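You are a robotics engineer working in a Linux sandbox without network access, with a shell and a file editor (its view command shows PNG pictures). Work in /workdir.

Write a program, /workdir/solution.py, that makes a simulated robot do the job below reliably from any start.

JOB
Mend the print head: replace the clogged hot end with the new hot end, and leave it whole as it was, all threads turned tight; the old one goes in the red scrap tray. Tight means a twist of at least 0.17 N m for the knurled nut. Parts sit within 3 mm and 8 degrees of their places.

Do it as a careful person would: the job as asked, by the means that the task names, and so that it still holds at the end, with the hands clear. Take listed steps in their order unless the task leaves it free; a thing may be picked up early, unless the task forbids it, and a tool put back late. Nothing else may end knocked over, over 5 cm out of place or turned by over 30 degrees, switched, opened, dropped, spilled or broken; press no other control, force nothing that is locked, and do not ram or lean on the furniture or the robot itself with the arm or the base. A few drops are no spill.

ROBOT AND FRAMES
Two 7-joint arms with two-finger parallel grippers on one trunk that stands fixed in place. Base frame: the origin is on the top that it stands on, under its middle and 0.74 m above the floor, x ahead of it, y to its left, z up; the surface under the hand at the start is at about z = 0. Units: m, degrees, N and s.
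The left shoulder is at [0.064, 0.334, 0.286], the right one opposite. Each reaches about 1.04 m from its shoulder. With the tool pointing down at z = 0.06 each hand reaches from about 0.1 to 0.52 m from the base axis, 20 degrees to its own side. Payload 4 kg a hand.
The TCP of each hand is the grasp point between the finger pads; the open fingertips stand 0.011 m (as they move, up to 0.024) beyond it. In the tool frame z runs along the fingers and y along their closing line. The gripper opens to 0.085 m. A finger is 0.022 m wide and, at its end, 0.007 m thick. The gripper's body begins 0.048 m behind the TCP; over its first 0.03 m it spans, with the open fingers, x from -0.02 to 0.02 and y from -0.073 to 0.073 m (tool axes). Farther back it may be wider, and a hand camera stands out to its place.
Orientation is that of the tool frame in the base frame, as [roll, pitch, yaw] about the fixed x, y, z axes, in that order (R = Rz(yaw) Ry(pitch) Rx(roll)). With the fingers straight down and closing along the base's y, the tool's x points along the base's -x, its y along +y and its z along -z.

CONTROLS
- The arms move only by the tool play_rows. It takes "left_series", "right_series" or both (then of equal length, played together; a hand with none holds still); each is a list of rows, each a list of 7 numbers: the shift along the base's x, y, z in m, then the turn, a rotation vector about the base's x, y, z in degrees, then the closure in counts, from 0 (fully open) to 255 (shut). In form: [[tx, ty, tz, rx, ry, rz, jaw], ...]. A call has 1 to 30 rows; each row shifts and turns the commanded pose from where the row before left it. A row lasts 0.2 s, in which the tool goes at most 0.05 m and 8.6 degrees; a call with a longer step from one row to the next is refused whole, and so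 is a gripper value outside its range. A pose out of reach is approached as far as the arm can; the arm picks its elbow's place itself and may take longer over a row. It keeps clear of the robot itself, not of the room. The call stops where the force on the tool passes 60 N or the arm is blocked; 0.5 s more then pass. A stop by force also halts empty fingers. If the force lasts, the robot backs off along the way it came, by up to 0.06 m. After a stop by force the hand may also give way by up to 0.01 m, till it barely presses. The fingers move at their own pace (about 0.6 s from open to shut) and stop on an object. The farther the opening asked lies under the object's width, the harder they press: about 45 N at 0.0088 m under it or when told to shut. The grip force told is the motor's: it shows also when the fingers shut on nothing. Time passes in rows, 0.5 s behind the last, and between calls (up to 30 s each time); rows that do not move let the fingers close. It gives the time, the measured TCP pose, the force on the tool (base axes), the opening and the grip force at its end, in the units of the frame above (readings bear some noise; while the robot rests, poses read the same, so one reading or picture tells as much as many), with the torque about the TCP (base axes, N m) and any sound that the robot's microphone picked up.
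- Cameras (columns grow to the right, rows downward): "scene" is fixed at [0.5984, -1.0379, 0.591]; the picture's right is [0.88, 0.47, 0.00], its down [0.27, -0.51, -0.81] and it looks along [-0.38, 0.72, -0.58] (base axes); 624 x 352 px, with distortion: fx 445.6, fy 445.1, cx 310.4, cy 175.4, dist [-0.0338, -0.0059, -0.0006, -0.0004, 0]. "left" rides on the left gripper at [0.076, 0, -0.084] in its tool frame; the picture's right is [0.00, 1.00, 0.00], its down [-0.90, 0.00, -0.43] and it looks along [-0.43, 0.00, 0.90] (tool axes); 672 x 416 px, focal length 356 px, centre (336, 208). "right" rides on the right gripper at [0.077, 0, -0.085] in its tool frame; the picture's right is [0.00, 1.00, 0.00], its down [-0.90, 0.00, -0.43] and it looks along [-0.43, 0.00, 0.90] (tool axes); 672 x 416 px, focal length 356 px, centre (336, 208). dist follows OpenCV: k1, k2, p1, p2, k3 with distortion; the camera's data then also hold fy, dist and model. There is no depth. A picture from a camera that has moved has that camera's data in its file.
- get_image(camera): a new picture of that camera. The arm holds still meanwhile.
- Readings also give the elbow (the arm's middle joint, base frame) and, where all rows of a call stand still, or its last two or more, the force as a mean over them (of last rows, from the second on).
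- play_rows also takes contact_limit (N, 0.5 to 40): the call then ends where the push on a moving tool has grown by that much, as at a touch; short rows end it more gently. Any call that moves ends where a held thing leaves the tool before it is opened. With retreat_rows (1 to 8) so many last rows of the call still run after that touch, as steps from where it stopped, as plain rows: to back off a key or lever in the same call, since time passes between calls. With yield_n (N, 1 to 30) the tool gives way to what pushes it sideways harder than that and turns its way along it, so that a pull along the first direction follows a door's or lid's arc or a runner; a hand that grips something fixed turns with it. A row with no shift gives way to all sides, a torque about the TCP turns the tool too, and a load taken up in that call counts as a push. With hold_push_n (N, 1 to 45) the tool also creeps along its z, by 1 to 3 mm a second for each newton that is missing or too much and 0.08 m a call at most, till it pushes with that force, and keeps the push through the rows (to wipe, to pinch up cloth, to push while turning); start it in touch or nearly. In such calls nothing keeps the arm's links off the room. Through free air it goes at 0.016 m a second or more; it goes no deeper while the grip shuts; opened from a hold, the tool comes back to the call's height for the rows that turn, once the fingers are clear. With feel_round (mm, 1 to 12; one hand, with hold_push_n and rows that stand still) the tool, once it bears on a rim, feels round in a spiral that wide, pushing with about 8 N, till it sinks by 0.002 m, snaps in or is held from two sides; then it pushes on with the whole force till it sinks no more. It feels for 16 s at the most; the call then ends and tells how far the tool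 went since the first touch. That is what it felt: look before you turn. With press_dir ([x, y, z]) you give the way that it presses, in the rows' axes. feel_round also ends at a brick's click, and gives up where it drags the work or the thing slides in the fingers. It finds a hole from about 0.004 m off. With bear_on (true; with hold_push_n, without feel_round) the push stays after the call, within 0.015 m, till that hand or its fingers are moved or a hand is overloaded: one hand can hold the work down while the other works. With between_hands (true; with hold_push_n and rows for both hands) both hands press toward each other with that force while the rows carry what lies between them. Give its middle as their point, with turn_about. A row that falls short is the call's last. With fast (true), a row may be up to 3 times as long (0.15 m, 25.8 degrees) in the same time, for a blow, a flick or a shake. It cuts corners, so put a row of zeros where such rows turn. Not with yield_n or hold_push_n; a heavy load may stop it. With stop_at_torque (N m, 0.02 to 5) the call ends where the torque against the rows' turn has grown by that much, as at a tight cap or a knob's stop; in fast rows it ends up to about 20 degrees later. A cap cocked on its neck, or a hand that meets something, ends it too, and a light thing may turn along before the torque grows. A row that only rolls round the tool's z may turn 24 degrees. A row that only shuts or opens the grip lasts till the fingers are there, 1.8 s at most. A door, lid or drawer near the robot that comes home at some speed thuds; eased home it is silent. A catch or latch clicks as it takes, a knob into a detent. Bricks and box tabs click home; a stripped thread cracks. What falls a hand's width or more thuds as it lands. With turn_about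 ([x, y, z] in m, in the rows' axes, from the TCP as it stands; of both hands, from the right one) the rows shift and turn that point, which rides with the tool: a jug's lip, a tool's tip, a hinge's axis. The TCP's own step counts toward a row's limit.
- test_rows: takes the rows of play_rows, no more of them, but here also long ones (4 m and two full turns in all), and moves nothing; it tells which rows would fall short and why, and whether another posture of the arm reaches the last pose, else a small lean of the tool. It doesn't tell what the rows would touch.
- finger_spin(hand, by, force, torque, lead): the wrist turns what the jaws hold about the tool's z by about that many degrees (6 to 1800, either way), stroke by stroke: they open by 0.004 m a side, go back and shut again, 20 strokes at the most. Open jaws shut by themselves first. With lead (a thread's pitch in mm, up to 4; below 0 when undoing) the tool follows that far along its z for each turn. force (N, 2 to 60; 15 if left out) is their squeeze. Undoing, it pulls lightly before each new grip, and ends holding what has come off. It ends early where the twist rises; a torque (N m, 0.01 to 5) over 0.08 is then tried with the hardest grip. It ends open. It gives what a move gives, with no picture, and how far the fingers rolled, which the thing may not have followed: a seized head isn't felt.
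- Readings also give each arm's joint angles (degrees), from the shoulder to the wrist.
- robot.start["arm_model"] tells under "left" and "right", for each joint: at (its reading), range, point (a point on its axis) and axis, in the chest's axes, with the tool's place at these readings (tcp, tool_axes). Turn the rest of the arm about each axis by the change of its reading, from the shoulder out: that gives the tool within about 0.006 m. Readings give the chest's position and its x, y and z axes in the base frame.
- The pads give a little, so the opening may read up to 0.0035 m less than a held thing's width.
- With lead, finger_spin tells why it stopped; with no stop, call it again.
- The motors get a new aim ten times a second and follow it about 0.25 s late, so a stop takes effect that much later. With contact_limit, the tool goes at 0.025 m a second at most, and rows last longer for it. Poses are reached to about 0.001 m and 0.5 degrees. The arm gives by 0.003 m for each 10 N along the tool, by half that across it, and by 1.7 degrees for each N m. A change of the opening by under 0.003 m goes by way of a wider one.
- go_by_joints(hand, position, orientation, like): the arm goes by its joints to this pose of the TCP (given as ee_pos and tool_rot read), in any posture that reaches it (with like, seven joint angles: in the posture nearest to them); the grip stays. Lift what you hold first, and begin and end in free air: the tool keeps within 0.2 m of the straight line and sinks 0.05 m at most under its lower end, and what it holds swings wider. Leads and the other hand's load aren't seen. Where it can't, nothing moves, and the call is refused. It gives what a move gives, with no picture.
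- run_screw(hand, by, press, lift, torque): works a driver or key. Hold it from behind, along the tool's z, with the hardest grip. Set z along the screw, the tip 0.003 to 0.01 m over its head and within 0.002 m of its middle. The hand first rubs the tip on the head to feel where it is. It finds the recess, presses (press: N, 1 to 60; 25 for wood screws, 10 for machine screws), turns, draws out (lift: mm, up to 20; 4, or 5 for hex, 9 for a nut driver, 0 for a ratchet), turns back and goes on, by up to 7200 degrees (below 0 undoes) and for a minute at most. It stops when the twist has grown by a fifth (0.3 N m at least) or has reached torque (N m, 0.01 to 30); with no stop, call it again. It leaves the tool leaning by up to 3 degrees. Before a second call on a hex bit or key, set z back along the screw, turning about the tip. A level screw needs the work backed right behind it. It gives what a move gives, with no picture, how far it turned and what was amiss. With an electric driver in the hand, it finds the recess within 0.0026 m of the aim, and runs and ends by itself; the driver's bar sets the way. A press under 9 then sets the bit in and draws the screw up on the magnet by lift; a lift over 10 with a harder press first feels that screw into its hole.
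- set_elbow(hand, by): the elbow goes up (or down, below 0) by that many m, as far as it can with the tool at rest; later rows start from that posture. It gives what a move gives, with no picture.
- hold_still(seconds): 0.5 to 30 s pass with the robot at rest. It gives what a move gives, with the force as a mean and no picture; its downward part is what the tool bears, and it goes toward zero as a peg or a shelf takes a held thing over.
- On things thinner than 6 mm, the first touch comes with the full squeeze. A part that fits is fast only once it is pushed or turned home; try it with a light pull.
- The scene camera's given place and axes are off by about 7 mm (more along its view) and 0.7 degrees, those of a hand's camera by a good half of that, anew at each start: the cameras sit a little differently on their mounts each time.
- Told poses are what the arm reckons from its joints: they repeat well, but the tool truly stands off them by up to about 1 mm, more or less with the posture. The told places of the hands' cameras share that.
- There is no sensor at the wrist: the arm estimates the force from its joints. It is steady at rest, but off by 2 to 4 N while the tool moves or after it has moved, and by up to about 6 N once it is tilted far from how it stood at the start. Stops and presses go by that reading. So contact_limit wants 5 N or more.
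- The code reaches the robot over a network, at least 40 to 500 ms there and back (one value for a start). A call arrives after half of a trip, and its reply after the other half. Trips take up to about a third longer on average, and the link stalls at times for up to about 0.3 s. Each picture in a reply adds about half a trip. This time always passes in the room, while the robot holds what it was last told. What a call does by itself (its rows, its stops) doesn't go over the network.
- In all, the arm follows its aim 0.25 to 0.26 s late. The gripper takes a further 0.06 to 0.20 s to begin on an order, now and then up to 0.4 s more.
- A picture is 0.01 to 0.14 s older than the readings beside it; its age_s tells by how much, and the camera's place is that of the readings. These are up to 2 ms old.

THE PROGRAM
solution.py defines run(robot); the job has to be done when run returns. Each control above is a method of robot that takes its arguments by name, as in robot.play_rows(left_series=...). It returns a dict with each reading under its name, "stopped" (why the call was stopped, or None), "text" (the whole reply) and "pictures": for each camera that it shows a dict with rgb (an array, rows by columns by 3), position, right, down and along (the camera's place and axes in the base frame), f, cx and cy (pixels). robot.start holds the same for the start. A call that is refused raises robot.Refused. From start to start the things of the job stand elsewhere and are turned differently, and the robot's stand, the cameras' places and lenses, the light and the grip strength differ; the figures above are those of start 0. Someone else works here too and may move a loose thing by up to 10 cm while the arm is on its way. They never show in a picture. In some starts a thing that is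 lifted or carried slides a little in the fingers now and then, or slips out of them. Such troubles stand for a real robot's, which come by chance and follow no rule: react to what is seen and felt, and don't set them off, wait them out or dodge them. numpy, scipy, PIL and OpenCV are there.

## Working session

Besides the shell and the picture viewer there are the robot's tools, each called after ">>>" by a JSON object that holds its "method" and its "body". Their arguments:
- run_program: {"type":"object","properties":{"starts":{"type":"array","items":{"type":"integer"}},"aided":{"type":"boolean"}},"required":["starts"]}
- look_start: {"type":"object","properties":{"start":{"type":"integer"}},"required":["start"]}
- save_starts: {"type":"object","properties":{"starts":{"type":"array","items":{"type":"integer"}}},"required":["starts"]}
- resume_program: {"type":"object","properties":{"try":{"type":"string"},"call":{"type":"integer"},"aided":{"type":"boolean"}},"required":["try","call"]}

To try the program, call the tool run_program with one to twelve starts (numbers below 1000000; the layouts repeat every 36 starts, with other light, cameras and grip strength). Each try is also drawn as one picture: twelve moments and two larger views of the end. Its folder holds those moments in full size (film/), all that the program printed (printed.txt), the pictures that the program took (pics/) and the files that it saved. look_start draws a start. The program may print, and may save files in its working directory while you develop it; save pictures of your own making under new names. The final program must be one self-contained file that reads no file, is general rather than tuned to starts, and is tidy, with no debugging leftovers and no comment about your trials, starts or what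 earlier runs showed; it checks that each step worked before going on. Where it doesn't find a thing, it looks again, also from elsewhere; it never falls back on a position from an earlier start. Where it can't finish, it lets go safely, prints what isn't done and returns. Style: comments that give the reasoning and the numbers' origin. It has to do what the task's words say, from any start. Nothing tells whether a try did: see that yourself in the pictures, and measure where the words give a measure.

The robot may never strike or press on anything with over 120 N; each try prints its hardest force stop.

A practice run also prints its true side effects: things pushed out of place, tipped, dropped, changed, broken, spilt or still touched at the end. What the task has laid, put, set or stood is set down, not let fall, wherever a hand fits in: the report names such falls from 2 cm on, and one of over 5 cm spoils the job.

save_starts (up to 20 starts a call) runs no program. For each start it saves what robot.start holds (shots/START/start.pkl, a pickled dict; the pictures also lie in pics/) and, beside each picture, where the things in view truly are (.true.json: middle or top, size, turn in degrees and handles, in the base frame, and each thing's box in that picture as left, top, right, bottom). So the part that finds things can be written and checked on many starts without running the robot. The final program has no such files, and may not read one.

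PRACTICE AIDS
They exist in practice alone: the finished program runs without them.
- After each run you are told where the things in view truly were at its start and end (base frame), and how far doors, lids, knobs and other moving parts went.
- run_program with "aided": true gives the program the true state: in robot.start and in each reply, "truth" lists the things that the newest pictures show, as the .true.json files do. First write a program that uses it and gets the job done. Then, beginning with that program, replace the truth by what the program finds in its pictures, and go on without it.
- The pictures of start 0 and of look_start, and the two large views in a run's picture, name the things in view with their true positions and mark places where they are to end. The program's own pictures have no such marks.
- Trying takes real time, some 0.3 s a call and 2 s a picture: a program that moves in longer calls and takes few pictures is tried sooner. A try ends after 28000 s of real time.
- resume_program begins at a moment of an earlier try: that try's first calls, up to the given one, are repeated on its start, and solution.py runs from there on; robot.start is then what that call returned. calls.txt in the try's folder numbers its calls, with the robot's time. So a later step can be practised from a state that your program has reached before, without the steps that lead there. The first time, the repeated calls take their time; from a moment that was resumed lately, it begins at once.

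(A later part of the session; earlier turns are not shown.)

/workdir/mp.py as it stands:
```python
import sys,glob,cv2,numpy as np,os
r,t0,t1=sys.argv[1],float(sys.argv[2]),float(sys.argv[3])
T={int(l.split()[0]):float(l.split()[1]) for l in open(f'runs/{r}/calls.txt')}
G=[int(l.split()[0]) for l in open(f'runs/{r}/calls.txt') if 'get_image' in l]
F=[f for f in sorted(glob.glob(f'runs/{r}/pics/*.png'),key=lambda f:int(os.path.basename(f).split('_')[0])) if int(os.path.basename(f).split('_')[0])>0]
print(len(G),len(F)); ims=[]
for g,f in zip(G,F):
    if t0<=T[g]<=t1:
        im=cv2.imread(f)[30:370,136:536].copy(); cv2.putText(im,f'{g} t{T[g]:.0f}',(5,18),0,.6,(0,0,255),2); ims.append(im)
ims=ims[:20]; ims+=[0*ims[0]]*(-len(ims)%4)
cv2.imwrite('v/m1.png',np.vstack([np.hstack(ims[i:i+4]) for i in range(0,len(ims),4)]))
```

View /workdir/v/m1.png

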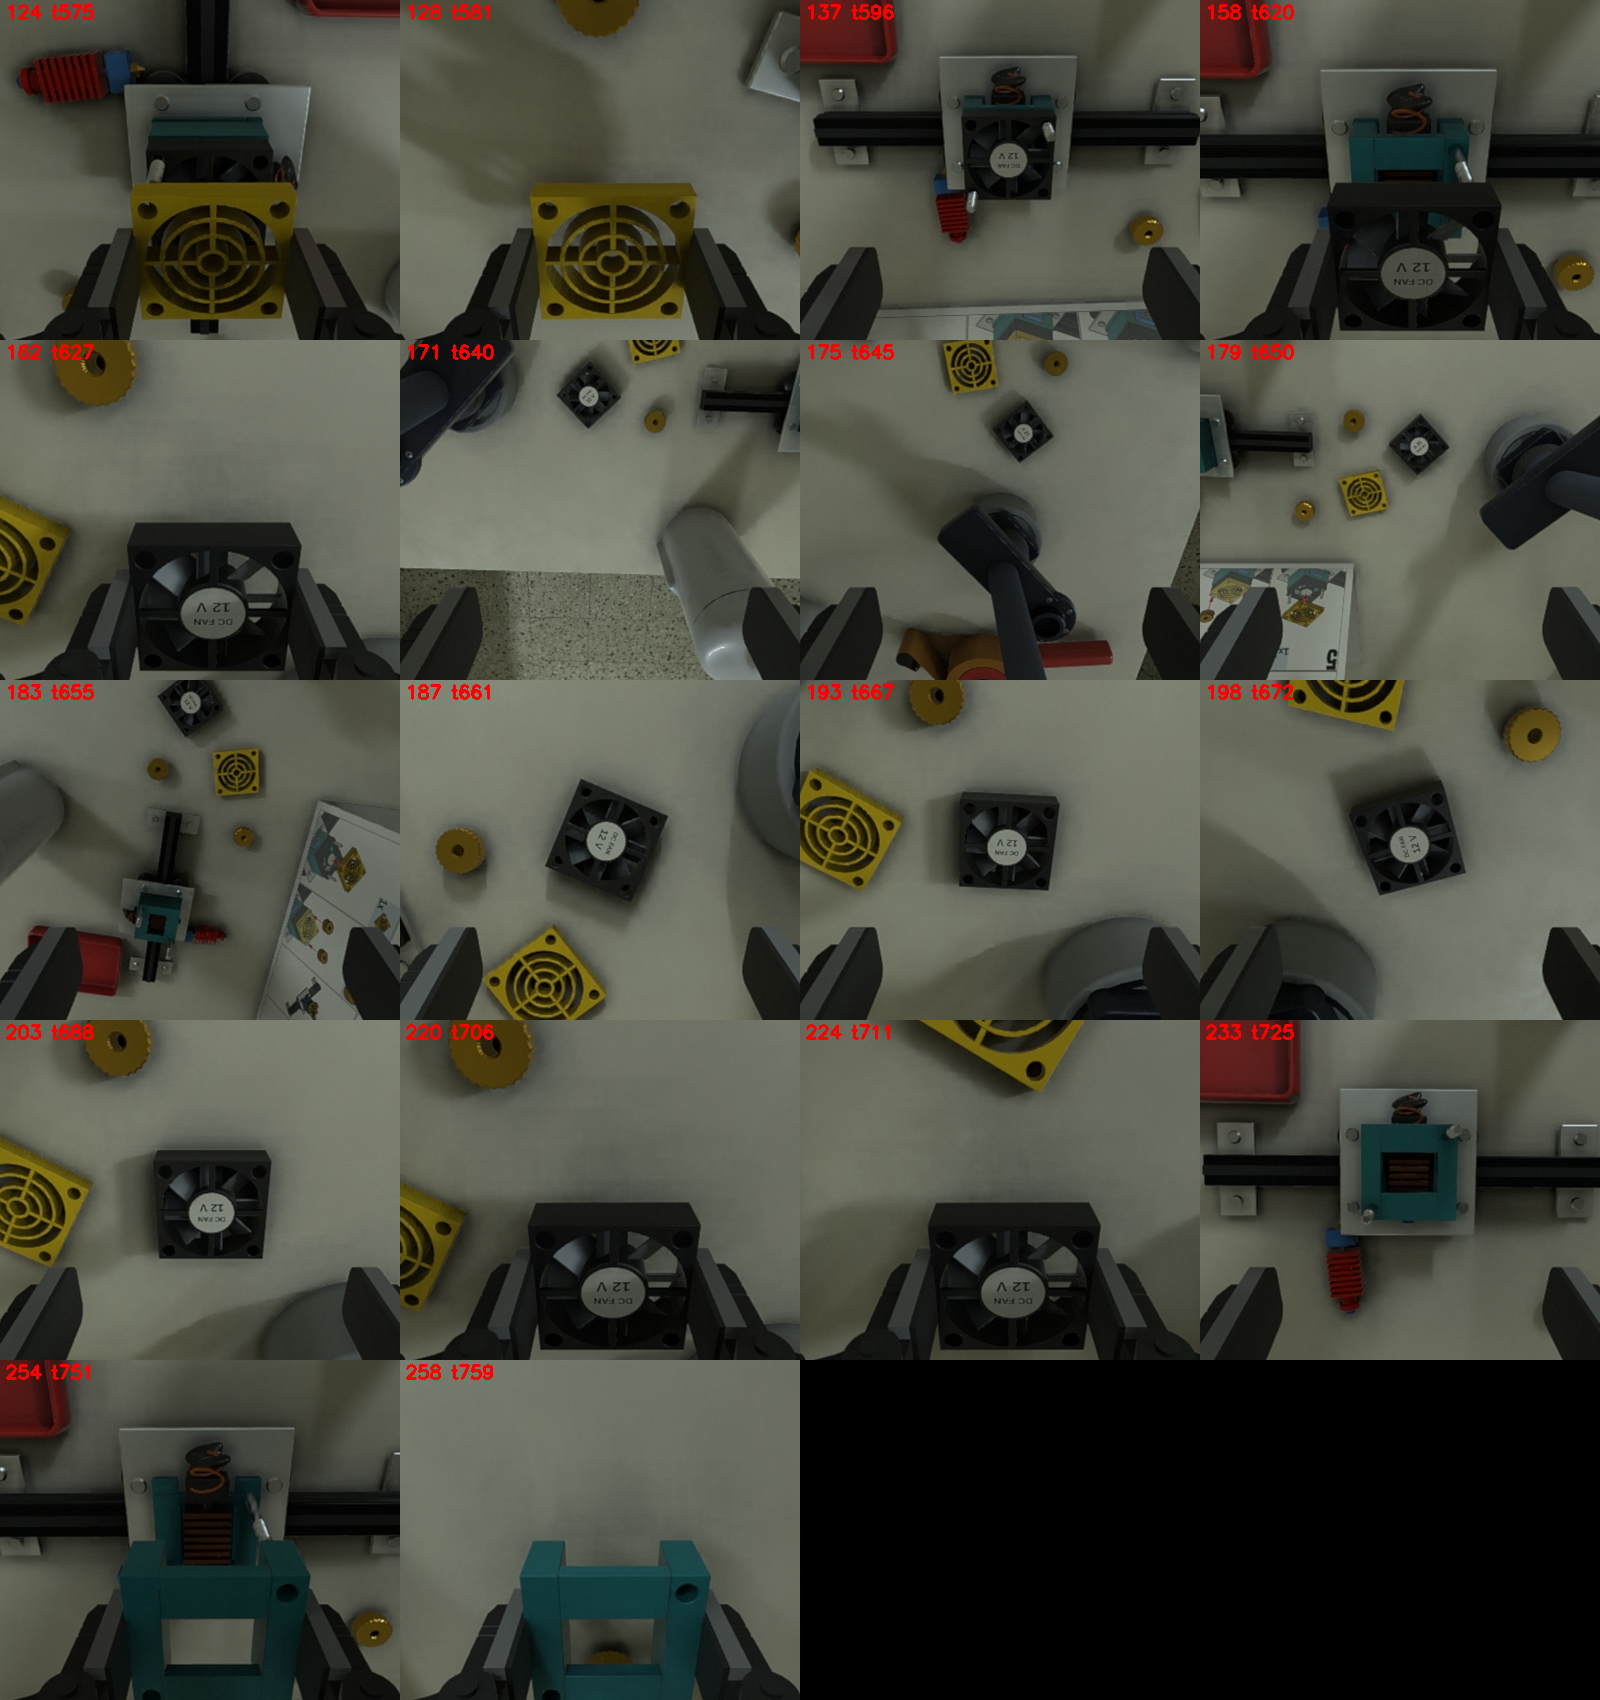

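>>> {"method": "run_program", "body": {"starts": [72018,72020,72021,72022,72023,72024,72026,72027,72029,72030,72031,72034]}}

```text
start 72018: the program ran to its end; ended at 1676 s after 646 calls; force stops 0; side effects: none; picture: runs/039_start72018/film.png
truly, at the start (base frame, m): hot end middle [0.223, -0.392, 0.008], turned -12.0 degrees; hot end clamp middle [0.262, -0.279, 0.047], turned -45.0 degrees; head fan middle [0.262, -0.279, 0.065], turned -45.0 degrees; fan guard middle [0.262, -0.279, 0.077], turned -45.0 degrees; knurled nut middle [0.29, -0.279, 0.089], turned -45.0 degrees; knurled nut middle [0.233, -0.279, 0.089], turned -45.0 degrees; clogged hot end middle [0.256, -0.284, 0.044], turned -45.0 degrees; red scrap tray top [0.495, -0.512, 0.004], turned -45.0 degrees; print head leaflet middle [0.486, -0.115, 0.133], turned -54.0 degrees; scrap tray middle [0.495, -0.512, 0.011], turned -45.0 degrees
truly, at the end (base frame, m): hot end middle [0.259, -0.281, 0.044], turned -45.0 degrees; hot end clamp middle [0.262, -0.279, 0.047], turned -45.0 degrees; head fan middle [0.262, -0.278, 0.065], turned -45.0 degrees; fan guard middle [0.262, -0.279, 0.077], turned -45.0 degrees; knurled nut middle [0.29, -0.279, 0.089], turned -142.0 degrees; knurled nut middle [0.233, -0.279, 0.089], turned -122.0 degrees; clogged hot end middle [0.496, -0.514, 0.012], turned -30.0 degrees; red scrap tray top [0.495, -0.512, 0.004], turned -45.0 degrees; print head leaflet middle [0.486, -0.115, 0.133], turned -54.0 degrees
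Trouble: the fan did not go in.
The print head is mended and the clogged hot end is in the scrap tray.

start 72020: the program ran to its end; ended at 1591 s after 620 calls; force stops 0; side effects: none; picture: runs/039_start72020/film.png
truly, at the start (base frame, m): hot end middle [0.235, -0.41, 0.008], turned -70.0 degrees; hot end clamp middle [0.262, -0.279, 0.047], turned -45.0 degrees; head fan middle [0.262, -0.279, 0.065], turned -45.0 degrees; fan guard middle [0.262, -0.279, 0.077], turned -45.0 degrees; knurled nut middle [0.29, -0.279, 0.089], turned -45.0 degrees; knurled nut middle [0.233, -0.279, 0.089], turned -45.0 degrees; clogged hot end middle [0.256, -0.284, 0.044], turned -45.0 degrees; red scrap tray top [0.472, -0.424, 0.004], turned -100.0 degrees; print head leaflet middle [0.521, -0.169, 0.133], turned -51.0 degrees; scrap tray middle [0.472, -0.424, 0.011], turned -100.0 degrees
truly, at the end (base frame, m): hot end middle [0.259, -0.282, 0.044], turned -45.0 degrees; hot end clamp middle [0.261, -0.279, 0.047], turned -45.0 degrees; head fan middle [0.262, -0.28, 0.065], turned -45.0 degrees; fan guard middle [0.262, -0.279, 0.077], turned -45.0 degrees; knurled nut middle [0.29, -0.279, 0.089], turned 30.0 degrees; knurled nut middle [0.233, -0.279, 0.089], turned -122.0 degrees; clogged hot end middle [0.475, -0.423, 0.012], turned 64.0 degrees; red scrap tray top [0.472, -0.424, 0.004], turned -100.0 degrees; print head leaflet middle [0.521, -0.169, 0.133], turned -51.0 degrees
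The print head is mended and the clogged hot end is in the scrap tray.

start 72021: the program ran to its end; ended at 1596 s after 619 calls; force stops 0; side effects: none; picture: runs/039_start72021/film.png
truly, at the start (base frame, m): hot end middle [0.303, -0.454, 0.008], turned -18.0 degrees; hot end clamp middle [0.262, -0.279, 0.047], turned -45.0 degrees; head fan middle [0.262, -0.279, 0.065], turned -45.0 degrees; fan guard middle [0.262, -0.279, 0.077], turned -45.0 degrees; knurled nut middle [0.29, -0.279, 0.089], turned -45.0 degrees; knurled nut middle [0.233, -0.279, 0.089], turned -45.0 degrees; clogged hot end middle [0.256, -0.284, 0.044], turned -45.0 degrees; red scrap tray top [0.426, -0.547, 0.004], turned -35.0 degrees; scrap tray middle [0.426, -0.547, 0.011], turned -35.0 degrees; print head leaflet middle [0.39, -0.095, 0.133], turned -26.0 degrees
truly, at the end (base frame, m): hot end middle [0.259, -0.281, 0.044], turned -45.0 degrees; hot end clamp middle [0.261, -0.279, 0.047], turned -45.0 degrees; head fan middle [0.262, -0.279, 0.065], turned -45.0 degrees; fan guard middle [0.261, -0.278, 0.077], turned -45.0 degrees; knurled nut middle [0.29, -0.279, 0.089], turned 20.0 degrees; knurled nut middle [0.233, -0.279, 0.089], turned -121.0 degrees; clogged hot end middle [0.427, -0.549, 0.012], turned -21.0 degrees; red scrap tray top [0.427, -0.547, 0.004], turned -35.0 degrees; print head leaflet middle [0.39, -0.095, 0.133], turned -26.0 degrees
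The print head is mended and the clogged hot end is in the scrap tray.

start 72022: the program ran to its end; ended at 2785 s after 1058 calls; force stops 0; side effects: none; picture: runs/039_start72022/film.png
truly, at the start (base frame, m): hot end middle [0.268, -0.169, 0.008], turned -171.0 degrees; hot end clamp middle [0.262, -0.279, 0.047], turned -45.0 degrees; head fan middle [0.262, -0.279, 0.065], turned -45.0 degrees; fan guard middle [0.262, -0.279, 0.077], turned -45.0 degrees; knurled nut middle [0.29, -0.279, 0.089], turned -45.0 degrees; knurled nut middle [0.233, -0.279, 0.089], turned -45.0 degrees; clogged hot end middle [0.256, -0.284, 0.044], turned -45.0 degrees; red scrap tray top [0.495, -0.512, 0.004], turned -45.0 degrees; print head leaflet middle [0.415, -0.05, 0.133], turned -51.0 degrees; scrap tray middle [0.495, -0.512, 0.011], turned -45.0 degrees
truly, at the end (base frame, m): hot end middle [0.259, -0.282, 0.044], turned -45.0 degrees; hot end clamp middle [0.262, -0.279, 0.047], turned -45.0 degrees; head fan middle [0.262, -0.279, 0.065], turned -45.0 degrees; fan guard middle [0.262, -0.278, 0.077], turned -45.0 degrees; knurled nut middle [0.29, -0.279, 0.089], turned 67.0 degrees; knurled nut middle [0.233, -0.279, 0.089], turned -119.0 degrees; clogged hot end middle [0.498, -0.513, 0.012], turned -30.0 degrees; red scrap tray top [0.495, -0.512, 0.004], turned -45.0 degrees; print head leaflet middle [0.415, -0.05, 0.133], turned -51.0 degrees
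Trouble: the second nut slipped out of the left hand.
Trouble: the second nut is out of reach.
Trouble: the second nut is out of reach.
Trouble: the second nut lay where no hand could take it.
Trouble: the second nut is out of reach.
Trouble: the second nut is out of reach.
Trouble: the second nut lay where no hand could take it.
Trouble: the fan guard came to stand on something.
Trouble: the fan guard does not let the fingers down beside it.
Trouble: the new hot end is not where it was.
The print head is mended and the clogged hot end is in the scrap tray.

start 72023: the program ran to its end; ended at 1849 s after 644 calls; force stops 0; side effects: none; picture: runs/039_start72023/film.png
truly, at the start (base frame, m): hot end middle [0.281, -0.185, 0.008], turned 171.0 degrees; hot end clamp middle [0.262, -0.279, 0.047], turned -45.0 degrees; head fan middle [0.262, -0.279, 0.065], turned -45.0 degrees; fan guard middle [0.262, -0.279, 0.077], turned -45.0 degrees; knurled nut middle [0.29, -0.279, 0.089], turned -45.0 degrees; knurled nut middle [0.233, -0.279, 0.089], turned -45.0 degrees; clogged hot end middle [0.256, -0.284, 0.044], turned -45.0 degrees; red scrap tray top [0.45, -0.461, 0.004], turned 26.0 degrees; print head leaflet middle [0.342, -0.03, 0.133], turned -44.0 degrees; scrap tray middle [0.45, -0.461, 0.011], turned 26.0 degrees
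truly, at the end (base frame, m): hot end middle [0.259, -0.282, 0.044], turned -45.0 degrees; hot end clamp middle [0.261, -0.279, 0.047], turned -45.0 degrees; head fan middle [0.262, -0.279, 0.065], turned -45.0 degrees; fan guard middle [0.262, -0.279, 0.077], turned -45.0 degrees; knurled nut middle [0.29, -0.279, 0.089], turned 25.0 degrees; knurled nut middle [0.233, -0.279, 0.089], turned -123.0 degrees; clogged hot end middle [0.45, -0.463, 0.012], turned 27.0 degrees; red scrap tray top [0.45, -0.461, 0.004], turned 26.0 degrees; print head leaflet middle [0.342, -0.03, 0.133], turned -44.0 degrees
Trouble: the clamp did not go in.
Trouble: the fan guard did not go in.
The print head is mended and the clogged hot end is in the scrap tray.

start 72024: the program ran to its end; ended at 1844 s after 685 calls; force stops 0; side effects: none; picture: runs/039_start72024/film.png
truly, at the start (base frame, m): hot end middle [0.359, -0.247, 0.008], turned 57.0 degrees; hot end clamp middle [0.262, -0.279, 0.047], turned -45.0 degrees; head fan middle [0.262, -0.279, 0.065], turned -45.0 degrees; fan guard middle [0.262, -0.279, 0.077], turned -45.0 degrees; knurled nut middle [0.29, -0.279, 0.089], turned -45.0 degrees; knurled nut middle [0.233, -0.279, 0.089], turned -45.0 degrees; clogged hot end middle [0.256, -0.284, 0.044], turned -45.0 degrees; red scrap tray top [0.495, -0.512, 0.004], turned -45.0 degrees; print head leaflet middle [0.525, -0.158, 0.133], turned -53.0 degrees; scrap tray middle [0.495, -0.512, 0.011], turned -45.0 degrees
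truly, at the end (base frame, m): hot end middle [0.259, -0.282, 0.044], turned -45.0 degrees; hot end clamp middle [0.262, -0.279, 0.047], turned -45.0 degrees; head fan middle [0.262, -0.278, 0.065], turned -45.0 degrees; fan guard middle [0.261, -0.278, 0.077], turned -45.0 degrees; knurled nut middle [0.29, -0.279, 0.089], turned -155.0 degrees; knurled nut middle [0.233, -0.279, 0.089], turned -114.0 degrees; clogged hot end middle [0.497, -0.512, 0.012], turned -30.0 degrees; red scrap tray top [0.495, -0.512, 0.004], turned -45.0 degrees; print head leaflet middle [0.525, -0.158, 0.133], turned -53.0 degrees
Trouble: the fan guard slipped out of the left hand.
Trouble: the fan guard is not where it was.
The print head is mended and the clogged hot end is in the scrap tray.

start 72026: the program ran to its end; ended at 1952 s after 744 calls; force stops 0; side effects: none; picture: runs/039_start72026/film.png
truly, at the start (base frame, m): hot end middle [0.238, -0.46, 0.008], turned -26.0 degrees; hot end clamp middle [0.262, -0.279, 0.047], turned -45.0 degrees; head fan middle [0.262, -0.279, 0.065], turned -45.0 degrees; fan guard middle [0.262, -0.279, 0.077], turned -45.0 degrees; knurled nut middle [0.29, -0.279, 0.089], turned -45.0 degrees; knurled nut middle [0.233, -0.279, 0.089], turned -45.0 degrees; clogged hot end middle [0.256, -0.284, 0.044], turned -45.0 degrees; red scrap tray top [0.476, -0.483, 0.004], turned 149.0 degrees; scrap tray middle [0.476, -0.483, 0.011], turned 149.0 degrees; print head leaflet middle [0.382, -0.09, 0.133], turned -51.0 degrees
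truly, at the end (base frame, m): hot end middle [0.258, -0.282, 0.044], turned -45.0 degrees; hot end clamp middle [0.262, -0.278, 0.047], turned -45.0 degrees; head fan middle [0.262, -0.28, 0.065], turned -45.0 degrees; fan guard middle [0.262, -0.279, 0.077], turned -45.0 degrees; knurled nut middle [0.29, -0.279, 0.089], turned -140.0 degrees; knurled nut middle [0.233, -0.279, 0.089], turned -115.0 degrees; clogged hot end middle [0.478, -0.483, 0.012], turned -16.0 degrees; red scrap tray top [0.476, -0.483, 0.004], turned 149.0 degrees; print head leaflet middle [0.382, -0.09, 0.133], turned -51.0 degrees
Trouble: the left hand cannot get to [ 0.244 -0.45   0.052].
Trouble: the clamp is not where it was.
Trouble: the fan did not go in.
The print head is mended and the clogged hot end is in the scrap tray.

start 72027: the program ran to its end; ended at 1623 s after 626 calls; force stops 0; side effects: none; picture: runs/039_start72027/film.png
truly, at the start (base frame, m): hot end middle [0.245, -0.445, 0.008], turned 127.0 degrees; hot end clamp middle [0.262, -0.279, 0.047], turned -45.0 degrees; head fan middle [0.262, -0.279, 0.065], turned -45.0 degrees; fan guard middle [0.262, -0.279, 0.077], turned -45.0 degrees; knurled nut middle [0.29, -0.279, 0.089], turned -45.0 degrees; knurled nut middle [0.233, -0.279, 0.089], turned -45.0 degrees; clogged hot end middle [0.256, -0.284, 0.044], turned -45.0 degrees; red scrap tray top [0.455, -0.53, 0.004], turned 156.0 degrees; print head leaflet middle [0.408, -0.137, 0.133], turned -56.0 degrees; scrap tray middle [0.455, -0.53, 0.011], turned 156.0 degrees
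truly, at the end (base frame, m): hot end middle [0.259, -0.281, 0.044], turned -45.0 degrees; hot end clamp middle [0.261, -0.279, 0.047], turned -45.0 degrees; head fan middle [0.262, -0.279, 0.065], turned -45.0 degrees; fan guard middle [0.262, -0.278, 0.077], turned -45.0 degrees; knurled nut middle [0.29, -0.279, 0.089], turned 30.0 degrees; knurled nut middle [0.233, -0.279, 0.089], turned -122.0 degrees; clogged hot end middle [0.454, -0.531, 0.012], turned 171.0 degrees; red scrap tray top [0.455, -0.53, 0.004], turned 156.0 degrees; print head leaflet middle [0.408, -0.137, 0.133], turned -56.0 degrees
The print head is mended and the clogged hot end is in the scrap tray.

start 72029: the program ran to its end; ended at 1800 s after 711 calls; force stops 0; side effects: none; picture: runs/039_start72029/film.png
truly, at the start (base frame, m): hot end middle [0.377, -0.253, 0.008], turned 58.0 degrees; hot end clamp middle [0.262, -0.279, 0.047], turned -45.0 degrees; head fan middle [0.262, -0.279, 0.065], turned -45.0 degrees; fan guard middle [0.262, -0.279, 0.077], turned -45.0 degrees; knurled nut middle [0.29, -0.279, 0.089], turned -45.0 degrees; knurled nut middle [0.233, -0.279, 0.089], turned -45.0 degrees; clogged hot end middle [0.256, -0.284, 0.044], turned -45.0 degrees; red scrap tray top [0.347, -0.545, 0.004], turned -67.0 degrees; print head leaflet middle [0.522, -0.141, 0.133], turned -33.0 degrees; scrap tray middle [0.347, -0.545, 0.011], turned -67.0 degrees
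truly, at the end (base frame, m): hot end middle [0.378, -0.253, 0.008], turned 57.0 degrees; hot end clamp middle [0.135, -0.063, 0.011], turned -31.0 degrees; head fan middle [0.226, -0.045, 0.008], turned -60.0 degrees; fan guard middle [0.119, -0.153, 0.005], turned -30.0 degrees; knurled nut middle [0.244, -0.135, 0.007], turned -125.0 degrees; clogged hot end middle [0.235, -0.341, 0.008], turned -109.0 degrees; red scrap tray top [0.347, -0.545, 0.004], turned -67.0 degrees; print head leaflet middle [0.522, -0.141, 0.133], turned -33.0 degrees; scrap tray middle [0.347, -0.545, 0.011], turned -67.0 degrees
Trouble: the clogged hot end slipped out of the right hand.
Trouble: the clogged hot end lay where no hand could take it.
Trouble: the clogged hot end slipped out of the right hand.
Trouble: the clogged hot end is out of reach.
Trouble: the clogged hot end is out of reach.
Trouble: the clogged hot end is out of reach.
Trouble: the clogged hot end is out of reach.
Trouble: the clogged hot end is out of reach.
Trouble: the clogged hot end is out of reach.
Trouble: the clogged hot end is out of reach.
Trouble: the clogged hot end is out of reach.
Trouble: the clogged hot end is out of reach.
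Given up: a step failed twelve times. Not done: scrap the clogged hot end; fit the new hot end; fit the clamp; fit the fan; fit the fan guard; screw on the first nut; screw on the second nut; tighten the first nut; tighten the second nut; look the head over; see that the clogged hot end is still in the tray.

start 72030: the program ran to its end; ended at 1745 s after 680 calls; force stops 0; side effects: none; picture: runs/039_start72030/film.png
truly, at the start (base frame, m): hot end middle [0.446, -0.45, 0.008], turned 165.0 degrees; hot end clamp middle [0.262, -0.279, 0.047], turned -45.0 degrees; head fan middle [0.262, -0.279, 0.065], turned -45.0 degrees; fan guard middle [0.262, -0.279, 0.077], turned -45.0 degrees; knurled nut middle [0.29, -0.279, 0.089], turned -45.0 degrees; knurled nut middle [0.233, -0.279, 0.089], turned -45.0 degrees; clogged hot end middle [0.256, -0.284, 0.044], turned -45.0 degrees; red scrap tray top [0.238, -0.424, 0.004], turned -150.0 degrees; print head leaflet middle [0.361, -0.079, 0.133], turned -37.0 degrees; scrap tray middle [0.238, -0.424, 0.011], turned -150.0 degrees
truly, at the end (base frame, m): hot end middle [0.258, -0.282, 0.044], turned -45.0 degrees; hot end clamp middle [0.261, -0.278, 0.047], turned -45.0 degrees; head fan middle [0.262, -0.279, 0.065], turned -45.0 degrees; fan guard middle [0.261, -0.279, 0.077], turned -45.0 degrees; knurled nut middle [0.29, -0.279, 0.089], turned -150.0 degrees; knurled nut middle [0.233, -0.279, 0.089], turned -121.0 degrees; clogged hot end middle [0.238, -0.425, 0.012], turned 15.0 degrees; red scrap tray top [0.238, -0.424, 0.004], turned -150.0 degrees; print head leaflet middle [0.358, -0.081, 0.133], turned -36.0 degrees; scrap tray middle [0.238, -0.424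, 0.011], turned -150.0 degrees
Trouble: the new hot end was missed by the fingers.
The print head is mended and the clogged hot end is in the scrap tray.

start 72031: the program ran to its end; ended at 1816 s after 710 calls; force stops 0; side effects: none; picture: runs/039_start72031/film.png
truly, at the start (base frame, m): hot end middle [0.368, -0.355, 0.008], turned -71.0 degrees; hot end clamp middle [0.226, -0.243, 0.047], turned -45.0 degrees; head fan middle [0.226, -0.243, 0.065], turned -45.0 degrees; fan guard middle [0.226, -0.243, 0.077], turned -45.0 degrees; knurled nut middle [0.255, -0.243, 0.089], turned -45.0 degrees; knurled nut middle [0.198, -0.243, 0.089], turned -45.0 degrees; clogged hot end middle [0.22, -0.249, 0.044], turned -45.0 degrees; red scrap tray top [0.414, -0.468, 0.004], turned 110.0 degrees; print head leaflet middle [0.459, -0.094, 0.133], turned -36.0 degrees; scrap tray middle [0.414, -0.468, 0.011], turned 110.0 degrees
truly, at the end (base frame, m): hot end middle [0.223, -0.246, 0.044], turned -45.0 degrees; hot end clamp middle [0.227, -0.244, 0.047], turned -45.0 degrees; head fan middle [0.226, -0.244, 0.065], turned -45.0 degrees; fan guard middle [0.226, -0.242, 0.077], turned -45.0 degrees; knurled nut middle [0.255, -0.243, 0.089], turned -125.0 degrees; knurled nut middle [0.198, -0.243, 0.089], turned -120.0 degrees; clogged hot end middle [0.414, -0.465, 0.012], turned -54.0 degrees; red scrap tray top [0.414, -0.468, 0.004], turned 110.0 degrees; print head leaflet middle [0.459, -0.094, 0.133], turned -36.0 degrees
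Trouble: the new hot end is not where it was.
Trouble: the fan guard did not go in.
The print head is mended and the clogged hot end is in the scrap tray.

start 72034: the program ran to its end; ended at 1611 s after 601 calls; force stops 0; side effects: none; picture: runs/039_start72034/film.png
truly, at the start (base frame, m): hot end middle [0.372, -0.419, 0.008], turned -53.0 degrees; hot end clamp middle [0.262, -0.279, 0.047], turned -45.0 degrees; head fan middle [0.262, -0.279, 0.065], turned -45.0 degrees; fan guard middle [0.262, -0.279, 0.077], turned -45.0 degrees; knurled nut middle [0.29, -0.279, 0.089], turned -45.0 degrees; knurled nut middle [0.233, -0.279, 0.089], turned -45.0 degrees; clogged hot end middle [0.256, -0.284, 0.044], turned -45.0 degrees; red scrap tray top [0.495, -0.512, 0.004], turned -45.0 degrees; print head leaflet middle [0.361, -0.112, 0.133], turned -46.0 degrees; scrap tray middle [0.495, -0.512, 0.011], turned -45.0 degrees
truly, at the end (base frame, m): hot end middle [0.259, -0.281, 0.044], turned -45.0 degrees; hot end clamp middle [0.262, -0.279, 0.047], turned -45.0 degrees; head fan middle [0.262, -0.279, 0.065], turned -45.0 degrees; fan guard middle [0.262, -0.278, 0.077], turned -45.0 degrees; knurled nut middle [0.29, -0.279, 0.089], turned -141.0 degrees; knurled nut middle [0.233, -0.279, 0.089], turned -121.0 degrees; clogged hot end middle [0.496, -0.513, 0.012], turned -45.0 degrees; red scrap tray top [0.495, -0.512, 0.004], turned -45.0 degrees; print head leaflet middle [0.361, -0.112, 0.133], turned -46.0 degrees
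The print head is mended and the clogged hot end is in the scrap tray.
```

```bash
cd /workdir && cp solution.py final_039.py && python3 mp.py 039_start72029 800 1130; cat src/45_room.py
```

```text
118 118
# ---------------------------------------------------------------------------
# Parts, the ways to hold them, and what the hands must keep clear of
# ---------------------------------------------------------------------------

LEANS = range(-50, 51, 10)    # a grip leant by 40 and set down leant by 50 rights a fallen part
UPRIGHT, UPSIDE_DOWN = np.eye(4), turn(y=180)
ON_EDGE = [turn(x=90), turn(x=-90), turn(y=90), turn(y=-90)]
ON_RIM = turn(x=36)    # a nut on its rim and its collar, which is 4.8 mm high and 6.6 mm narrower
TIPPING = [turn(y=45), turn(y=-45)]    # a hot end, 22 by 16 mm, falls flat from any tilt under 54 degrees
# Points on a pad's face, from its tip back; its corners are rounded.
PAD = np.array([[x, 0, -back] for x in range(-10, 11, 2) for back in range(0, 37, 2) if abs(x) - back < 9]) * MM


def nearest_level(pose):
    """The attitude flat on a face or a side that is nearest to how a thing lies."""
    return min([UPRIGHT, UPSIDE_DOWN] + ON_EDGE, key=lambda attitude: tilt(pose @ attitude.T))


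class Part:
    """A loose part. closings are the directions, in its frame, along which the pads may
    close on it, and depth is how many mm they reach down its sides."""

    def __init__(self, name, shape, colours, closings, depth):
        self.name, self.shape, self.colours = name, shape, colours
        self.closings, self.depth = np.vstack([closings, np.negative(closings)]), depth * MM
        self.width, self.height = 2 * shape.high[0], shape.high[2]
        self.opening = self.width + 0.010    # 5 mm a side: enough for any error of sight, yet narrow
        self.middle = UP * self.height / 2
        self.points = np.array(list(itertools.product(*np.linspace(shape.low, shape.high, 4).T)))
        self.is_hot_end = shape in (NEW_HOT_END, OLD_HOT_END)
        # The ways that it can come to rest; a hot end is the same on opposite faces and cannot stand on its ends.
        self.sides = ON_EDGE[:2] if shape is NUT else ON_EDGE[2:3] if self.is_hot_end else ON_EDGE
        self.attitudes = [UPRIGHT] + [UPSIDE_DOWN] * (not self.is_hot_end) + self.sides + [ON_RIM] * (shape is NUT)
        self.slides = np.array([0, 1, -1, 1.6, -1.6]) * (0.005 if shape is NUT else 0.01)    # of a grip, off the middle
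        self.pose = self.last_seen = self.seat = None    # no pose while it is held or lost

    def lost(self, why):
        """Forgets where it is, so that it will be searched for, and gives the trouble to raise."""
        self.pose, self.last_seen = None, self.pose
        return Trouble(f'the {self.name} {why}')

    def block(self, pose):
        return inverse(pose), self.shape.low, self.shape.high, 0

    def balls(self, pose):
        return np.c_[apply(pose, self.points), np.zeros(len(self.points))]

    def on_stud(self):
        """Whether it is a nut that is on its thread, which begins 5 mm above its seat."""
        return (self.shape is NUT and self.pose is not None and apart(self.pose, self.seat) < 2 * MM
                and tilt(self.pose) < 8 and (self.pose - self.seat)[2, 3] < 7 * MM)

    def seated(self):
        """Well within the 3 mm and 8 degrees that the job allows; a nut may stop at any turn."""
        return (self.pose is not None and np.linalg.norm((self.pose - self.seat)[:3, 3]) < 2 * MM
                and (tilt(self.pose) if self.shape is NUT else angle_between(self.pose, self.seat)) < 5)

    def centred(self, middle, attitudes):
        return shift(*middle) @ attitudes @ shift(*-self.middle)

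    def flipped(self, pose):
        return pose @ shift(z=self.height) @ UPSIDE_DOWN

    def plainest(self, pose):
        """Of the poses with the same outline: a nut's with x level, and for the others
        the more upright one that is least turned from how they were last seen."""
        if self.shape is NUT:
            return pose @ turn(z=bearing(pose[2, :2]) + 90)
        if self.shape is not CLAMP:
            pose = min((pose, self.flipped(pose)), key=tilt)
        period = 360 if self.is_hot_end else 180 if self.shape is CLAMP else 90
        return min((pose @ turn(z=yaw) for yaw in range(0, 360, period)),
                   key=lambda twin: angle_between(twin, self.last_seen))

    def held_square(self, hold):
        """Whether it sits straight enough in the fingers to be fitted; a nut is spun about their axis."""
        off_axis, lean = (2 * MM, 4) if self.shape is NUT else (6 * MM, 8)
        return (abs(apply(hold, self.middle)[0]) < off_axis and tilt(hold) > 180 - lean
                and abs(hold[2, 3] - tip_reach(self.width) - self.height + self.depth) < 2.5 * MM)

    def grips(self, pose, leans=LEANS, slide=0.0):
        """The tool's poses, in the part's frame, that take it from above as it lies, slide off its middle."""
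        level = nearest_level(pose)
        middle, top = apply(level, self.middle), apply(level, self.shape.corners)[:, 2].max()
        # Beside a tilted part the table rises, so the fingers go less deep.
        depth = self.depth * (1 if tilt(pose @ level.T) < 15 else 0.7)
        grips = []
        for across, lean in itertools.product(apply(level, self.closings), leans):
            if abs(across[2]) < 0.01:
                tool = downward(bearing(across) + 90, lean)
                pad = apply(tool, PAD + UP * tip_reach(self.width))
                rise = top - depth - pad[:, 2].min()
                # The patch of the pad that meets the part is centred on it.
                touch = pad[pad[:, 2] + rise < top].mean(axis=0) + slide * np.cross(UP, across)
                grips.append(level.T @ shift(*(middle - touch)[:2], rise) @ tool)
        return np.array(grips).reshape(-1, 4, 4)

    def turning_grips(self, pose):
        """The grips that are leant far enough to give it a quarter turn."""
        return np.vstack([self.grips(pose, (-50, -40, 40, 50), slide) for slide in self.slides[:3]])


def hand_balls(opening):
    """Rows of (x, y, z, radius) that fill the hand, in the tool's frame."""
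    tip, gap = tip_reach(opening) / MM, opening / 2 / MM
    finger = np.array([*itertools.product((-7.5, 0, 7.5), [gap + 3.5], tip - np.array([4, 13, 23, 33]), [3.5]),
                       *itertools.product((-3, 3), [gap + 9], tip - np.array([16, 26, 36]), [5.5]),
                       *itertools.product((-5, 5), (gap + 10, gap + 23), [tip - 51], [10]),
                       *itertools.product((-7, 7), (22, 40, 56), [-72], [14])])
    body = [(0, 0, -68, 20), (0, 0, -115, 44), (-35, 0, -105, 28)] + [(0, 0, -z, 50) for z in (160, 210, 260, 310)]
    cameras = [(79, 0, -103, 24), (65, -25, -165, 28), (65, 25, -165, 28)]
    return np.vstack([finger, finger * [1, -1, 1, 1], body, cameras]) * MM


def block(pose, half_x, half_y, top, margin=0.0):
    """An obstacle in mm that reaches down into the table, with a margin all round."""
    high = np.array([half_x, half_y, top]) * MM
    return inverse(pose), np.r_[-high[:2], -1], high, margin * MM


TABLE = block(np.eye(4), 2000, 2000, 0)


def distances(blocks, points):
    """From each block to each of the points."""
    columns = np.ascontiguousarray(points.reshape(-1, 3).T)
    for into, low, high, margin in blocks:
        local = into[:3, :3] @ columns + (into[:3, 3] - (low + high) / 2)[:, None]
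        beyond = np.maximum(np.abs(local) - (high - low)[:, None] / 2, 0)
        yield np.sqrt(np.einsum('in,in->n', beyond, beyond)).reshape(points.shape[:-1]) - margin


def clearances(blocks, tools, balls):
    """For each block and each of a stack of the tool's poses, the gap that the balls leave."""
    batches = np.array_split(tools, len(tools) * len(balls) // 40000 + 1)    # to keep the arrays small
    return np.hstack([[(gaps - balls[:, 3]).min(axis=1) for gaps in distances(blocks, apply(batch, balls[:, :3]))]
                      for batch in batches])


class Room:
    """What is known of the things on the table."""

    def __init__(self, arms):
        self.arms = arms
        x, y, z = np.eye(3)
        all_round = np.c_[circle(1, corners=12), np.zeros(12)][:6]
        # The fingertips stop 2 to 4 mm short of a part's underside, clear of what it lies on.
        self.nuts = [Part(f'{which} nut', NUT, [YELLOW], all_round, 11.5) for which in ('first', 'second')]
        self.guard = Part('fan guard', GUARD, [YELLOW], [x, y], 7)
        self.fan = Part('fan', FAN, [DARK], [x, y], 12)
        self.clamp = Part('clamp', CLAMP, [TEAL], [x, y], 18)
        # A hot end lies between two guides of 4 mm, which the fingertips must stay above.
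        self.old = Part('clogged hot end', OLD_HOT_END, [BROWN], [x, z], 9)
        self.new = Part('new hot end', NEW_HOT_END, [RED, BLUE], [x, z], 9)
        self.parts = self.nuts + [self.guard, self.fan, self.clamp, self.old, self.new]
        self.head = self.leaflet = self.tray = self.bare = None
        self.wall = np.array([0, 0, 0, 1])   # a plane; this one is clear of everything
        self.uneven = []                     # poses where something unseen was felt
        self.kept_free = np.zeros((0, 4))    # balls where the hands will be with the hot ends

    def posts(self, arm=None):
        """The robot as obstacles for an arm: the trunk, the arms' columns and the other arm at
        rest, all as wide as the robot itself keeps clear of them."""
        posts = [block(shift(*xy), 0, 0, 1000, 60) for xy in [(0, 0)] + [a.shoulder[:2] for a in self.arms]]
        return posts + [block(shift(*other.shoulder) @ turn(z=other.rest_azimuth) @ shift(x=0.23), 230, 0, 1000, 60)
                        for other in self.arms if arm and other is not arm]

    def set_head(self, head):
        """Places the whole head, with its parts in their seats."""
        self.head = head
        seats = [(*stud, NUT_Z) for stud in STUDS] + [(0, 0, z) for z in (GUARD_Z, FAN_Z, CLAMP_Z, HOT_END_Z)]
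        for part, seat in zip(self.parts, seats):
            part.pose = part.seat = head @ shift(*np.multiply(seat, MM))
        self.new.seat = self.old.seat

    def set_leaflet(self, leaflet):
        """The leaflet stands at the back of the table. A wall runs along there, 0.44 m behind the rail."""
        self.leaflet = leaflet
        forward = -self.head[:3, 1] * np.sign((inverse(self.head) @ leaflet)[1, 3])
        self.wall = np.r_[forward, 0.44 - forward @ self.head[:3, 3]]

    def margin_in_tray(self, poses):
        """How far the old hot end in these poses stays from the walls; inside, the tray is 92 by 122 mm."""
        corners = apply(inverse(self.tray) @ poses, OLD_HOT_END.corners)
        return ([0.046, 0.061] - np.abs(corners[..., :2])).min(axis=(-1, -2))

    def others(self, part):
        return [other for other in self.parts if other is not part and other.pose is not None]

    def plate(self):
        """The carriage plate as an obstacle: it reaches out 50 mm under the nozzle and 40 mm the other way."""
        return block(at_height(self.new.seat, 0) @ shift(y=-5 * MM), 42, 45, 30)

    def blocks(self, without=None):
        """The things on the table as obstacles."""
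        blocks = [part.block(part.pose) for part in self.others(without)]
        if self.head is not None:
            blocks += [self.plate(), block(self.head, 130, 10, 23, 1), block(self.head, 38, 26, CLAMP_Z)]
            blocks += [block(self.head @ shift(x=x * MM), 13, 33, 8) for x in (-116, 116)]    # the rail's feet
            blocks += [block(self.head @ shift(x * MM, y * MM), 2, 2, STUD_TIP_Z) for x, y in STUDS]
        if self.leaflet is not None:
            # There is no margin at its foot, where only fingertips come, and these feel their way.
            sheet = self.leaflet @ SHEET_LEAN
            blocks += [block(sheet @ shift(y=0.149), 210, 149, -4), block(sheet @ shift(y=0.179), 210, 119, 0, 12)]
        if self.tray is not None:
            blocks.append(block(self.tray, 50, 65, 4))
            blocks += [block(self.tray @ shift(x=x * MM), 2, 65, 22, 2) for x in (-48, 48)]
            blocks += [block(self.tray @ shift(y=y * MM), 50, 2, 22, 2) for y in (-63, 63)]
        return blocks

    def solid(self, points, without):
        """Which of the points are inside the table or a thing on it."""
        solids = [(*solid, 0) for *solid, _ in self.blocks(without) + [TABLE]]
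        return np.min(list(distances(solids, points)), axis=0) <= 1e-9

    def floor_under(self, point, without):
        plumb_line = np.linspace(point, point * [1, 1, 0], 200)
        return max(plumb_line[self.solid(plumb_line, without).argmax(), 2], 0)

    def has_space(self, part, pose):
        """Whether a part could really be there: over its seat, or not inside the table or another thing."""
        from_seat = apply(pose, part.middle) - apply(part.seat, part.middle)
        if np.hypot(*from_seat[:2]) < part.width / 5 and from_seat[2] > -3 * MM:
            return True
        core = apply(pose, part.middle + 0.7 * (part.points - part.middle))
        return self.solid(core, part).mean() < 0.2

    def wall_gaps(self, arm, tools):
        """For a stack of poses, how far the hand and the elbow, which is 0.12 m thick, stay from the wall."""
        balls, planes = hand_balls(WIDE_OPEN)[-10:], self.wall @ tools
        hand = planes[:, :3] @ balls[:, :3].T + planes[:, 3:] - balls[:, 3]
        elbow = arm.elbows(tools) @ self.wall[:3] + self.wall[3] - 0.06
        return np.minimum(hand.min(axis=1), elbow.min(axis=0))

    def effort(self, arm, tools, opening, without=None):
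        """How awkward each of an array of poses is for an arm; infinite where it is impossible.

        This sets the scale of all costs: 2 at a joint's limit, 1 for each radian that the hand
        leans, and up to 1 for each thing that is nearer than 20 mm. 20 stands for a last resort.
        """
        stack = tools.reshape(-1, 4, 4)
        effort = np.full(len(stack), np.inf)
        some = np.flatnonzero(stack[:, 2, 2] < -0.5)    # hands come from above, leant by 60 degrees at most
        strain = np.where(self.wall_gaps(arm, stack[some]) > 0, arm.strain(stack[some]), 1)
        for refused in arm.refused:
            strain[(apart(stack[some], refused) < 0.02) & (angle_between(stack[some], refused) < 12)] = 1
        some, strain = some[strain < 1], strain[strain < 1]
        gaps = clearances(self.blocks(without) + self.posts(arm) + [TABLE], stack[some], hand_balls(opening))
        crowding = np.where(gaps > 1 * MM, (1 - gaps / 0.02).clip(0) ** 2, np.inf).sum(axis=0)
        effort[some] = 2 * strain ** 2 + np.arccos(np.minimum(-stack[some, 2, 2], 1)) + crowding
        return effort.reshape(tools.shape[:-2])

    def spots(self, part, attitudes):
        """Poses for a part on bare table, and what it costs that other things are near.

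        It needs a finger's thickness of room all round, and is the better off up to 30 mm.
        """
        turns = np.array([lying(part.shape, turn(z=yaw) @ attitude, (0, 0))
                          for yaw in range(0, 360, 30) for attitude in attitudes])
        poses = np.array([shift(*place) @ turns for place in self.bare.places()]).reshape(-1, 4, 4)
        margins = self.bare.margin(apply(poses, part.points)).min(axis=1)
        poses, margins = poses[margins > 0.004], margins[margins > 0.004]
        gaps = clearances(self.blocks(part) + self.posts(), poses, part.balls(UPRIGHT)).min(axis=0)
        costs = np.where(gaps > 0.008, (1 - np.minimum(gaps, margins + 0.008) / 0.03).clip(0), np.inf)
        costs += sum(20 * (apart(poses, pose) < 0.05) for pose in self.uneven)
        if not part.is_hot_end and len(self.kept_free):
            costs += 20 * (clearances([part.block(UPRIGHT)], inverse(poses), self.kept_free)[0] < 0.01)
        return poses[np.isfinite(costs)], costs[np.isfinite(costs)]

    def things(self, without=None):
        """(shape, pose) of what may hide a part or be mistaken for it."""
        things = [(part.shape, part.pose) for part in self.others(without)]
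        things += [(CARRIAGE, self.head), (STUD_SHAPE, self.head), (TRAY, self.tray)]
        if self.leaflet is not None:
            things.append((SHEET, self.leaflet @ SHEET_LEAN))
        return [(shape, pose) for shape, pose in things if pose is not None and shape is not without]

    def out_of_sight(self, eye, points, without=None):
        return np.any([shape.hides(apply(inverse(pose), eye), apply(inverse(pose), points))
                       for shape, pose in self.things(without)], axis=0)

    def hidden(self, view, without=None):
        """The pixels that the fingers, shadows or other known things may account for."""
        hidden = view.fingers | view.dim
        for shape, pose in self.things(without):
            colours = range(9) if shape is SHEET else [prism.colour for prism in shape.prisms if prism.colour]
            its = grown(view.cover(shape, pose), 4) & np.isin(view.colours, [*colours, DARK])
            hidden |= its & ~view.brass if shape is GUARD and without in self.nuts else its
        return hidden
```

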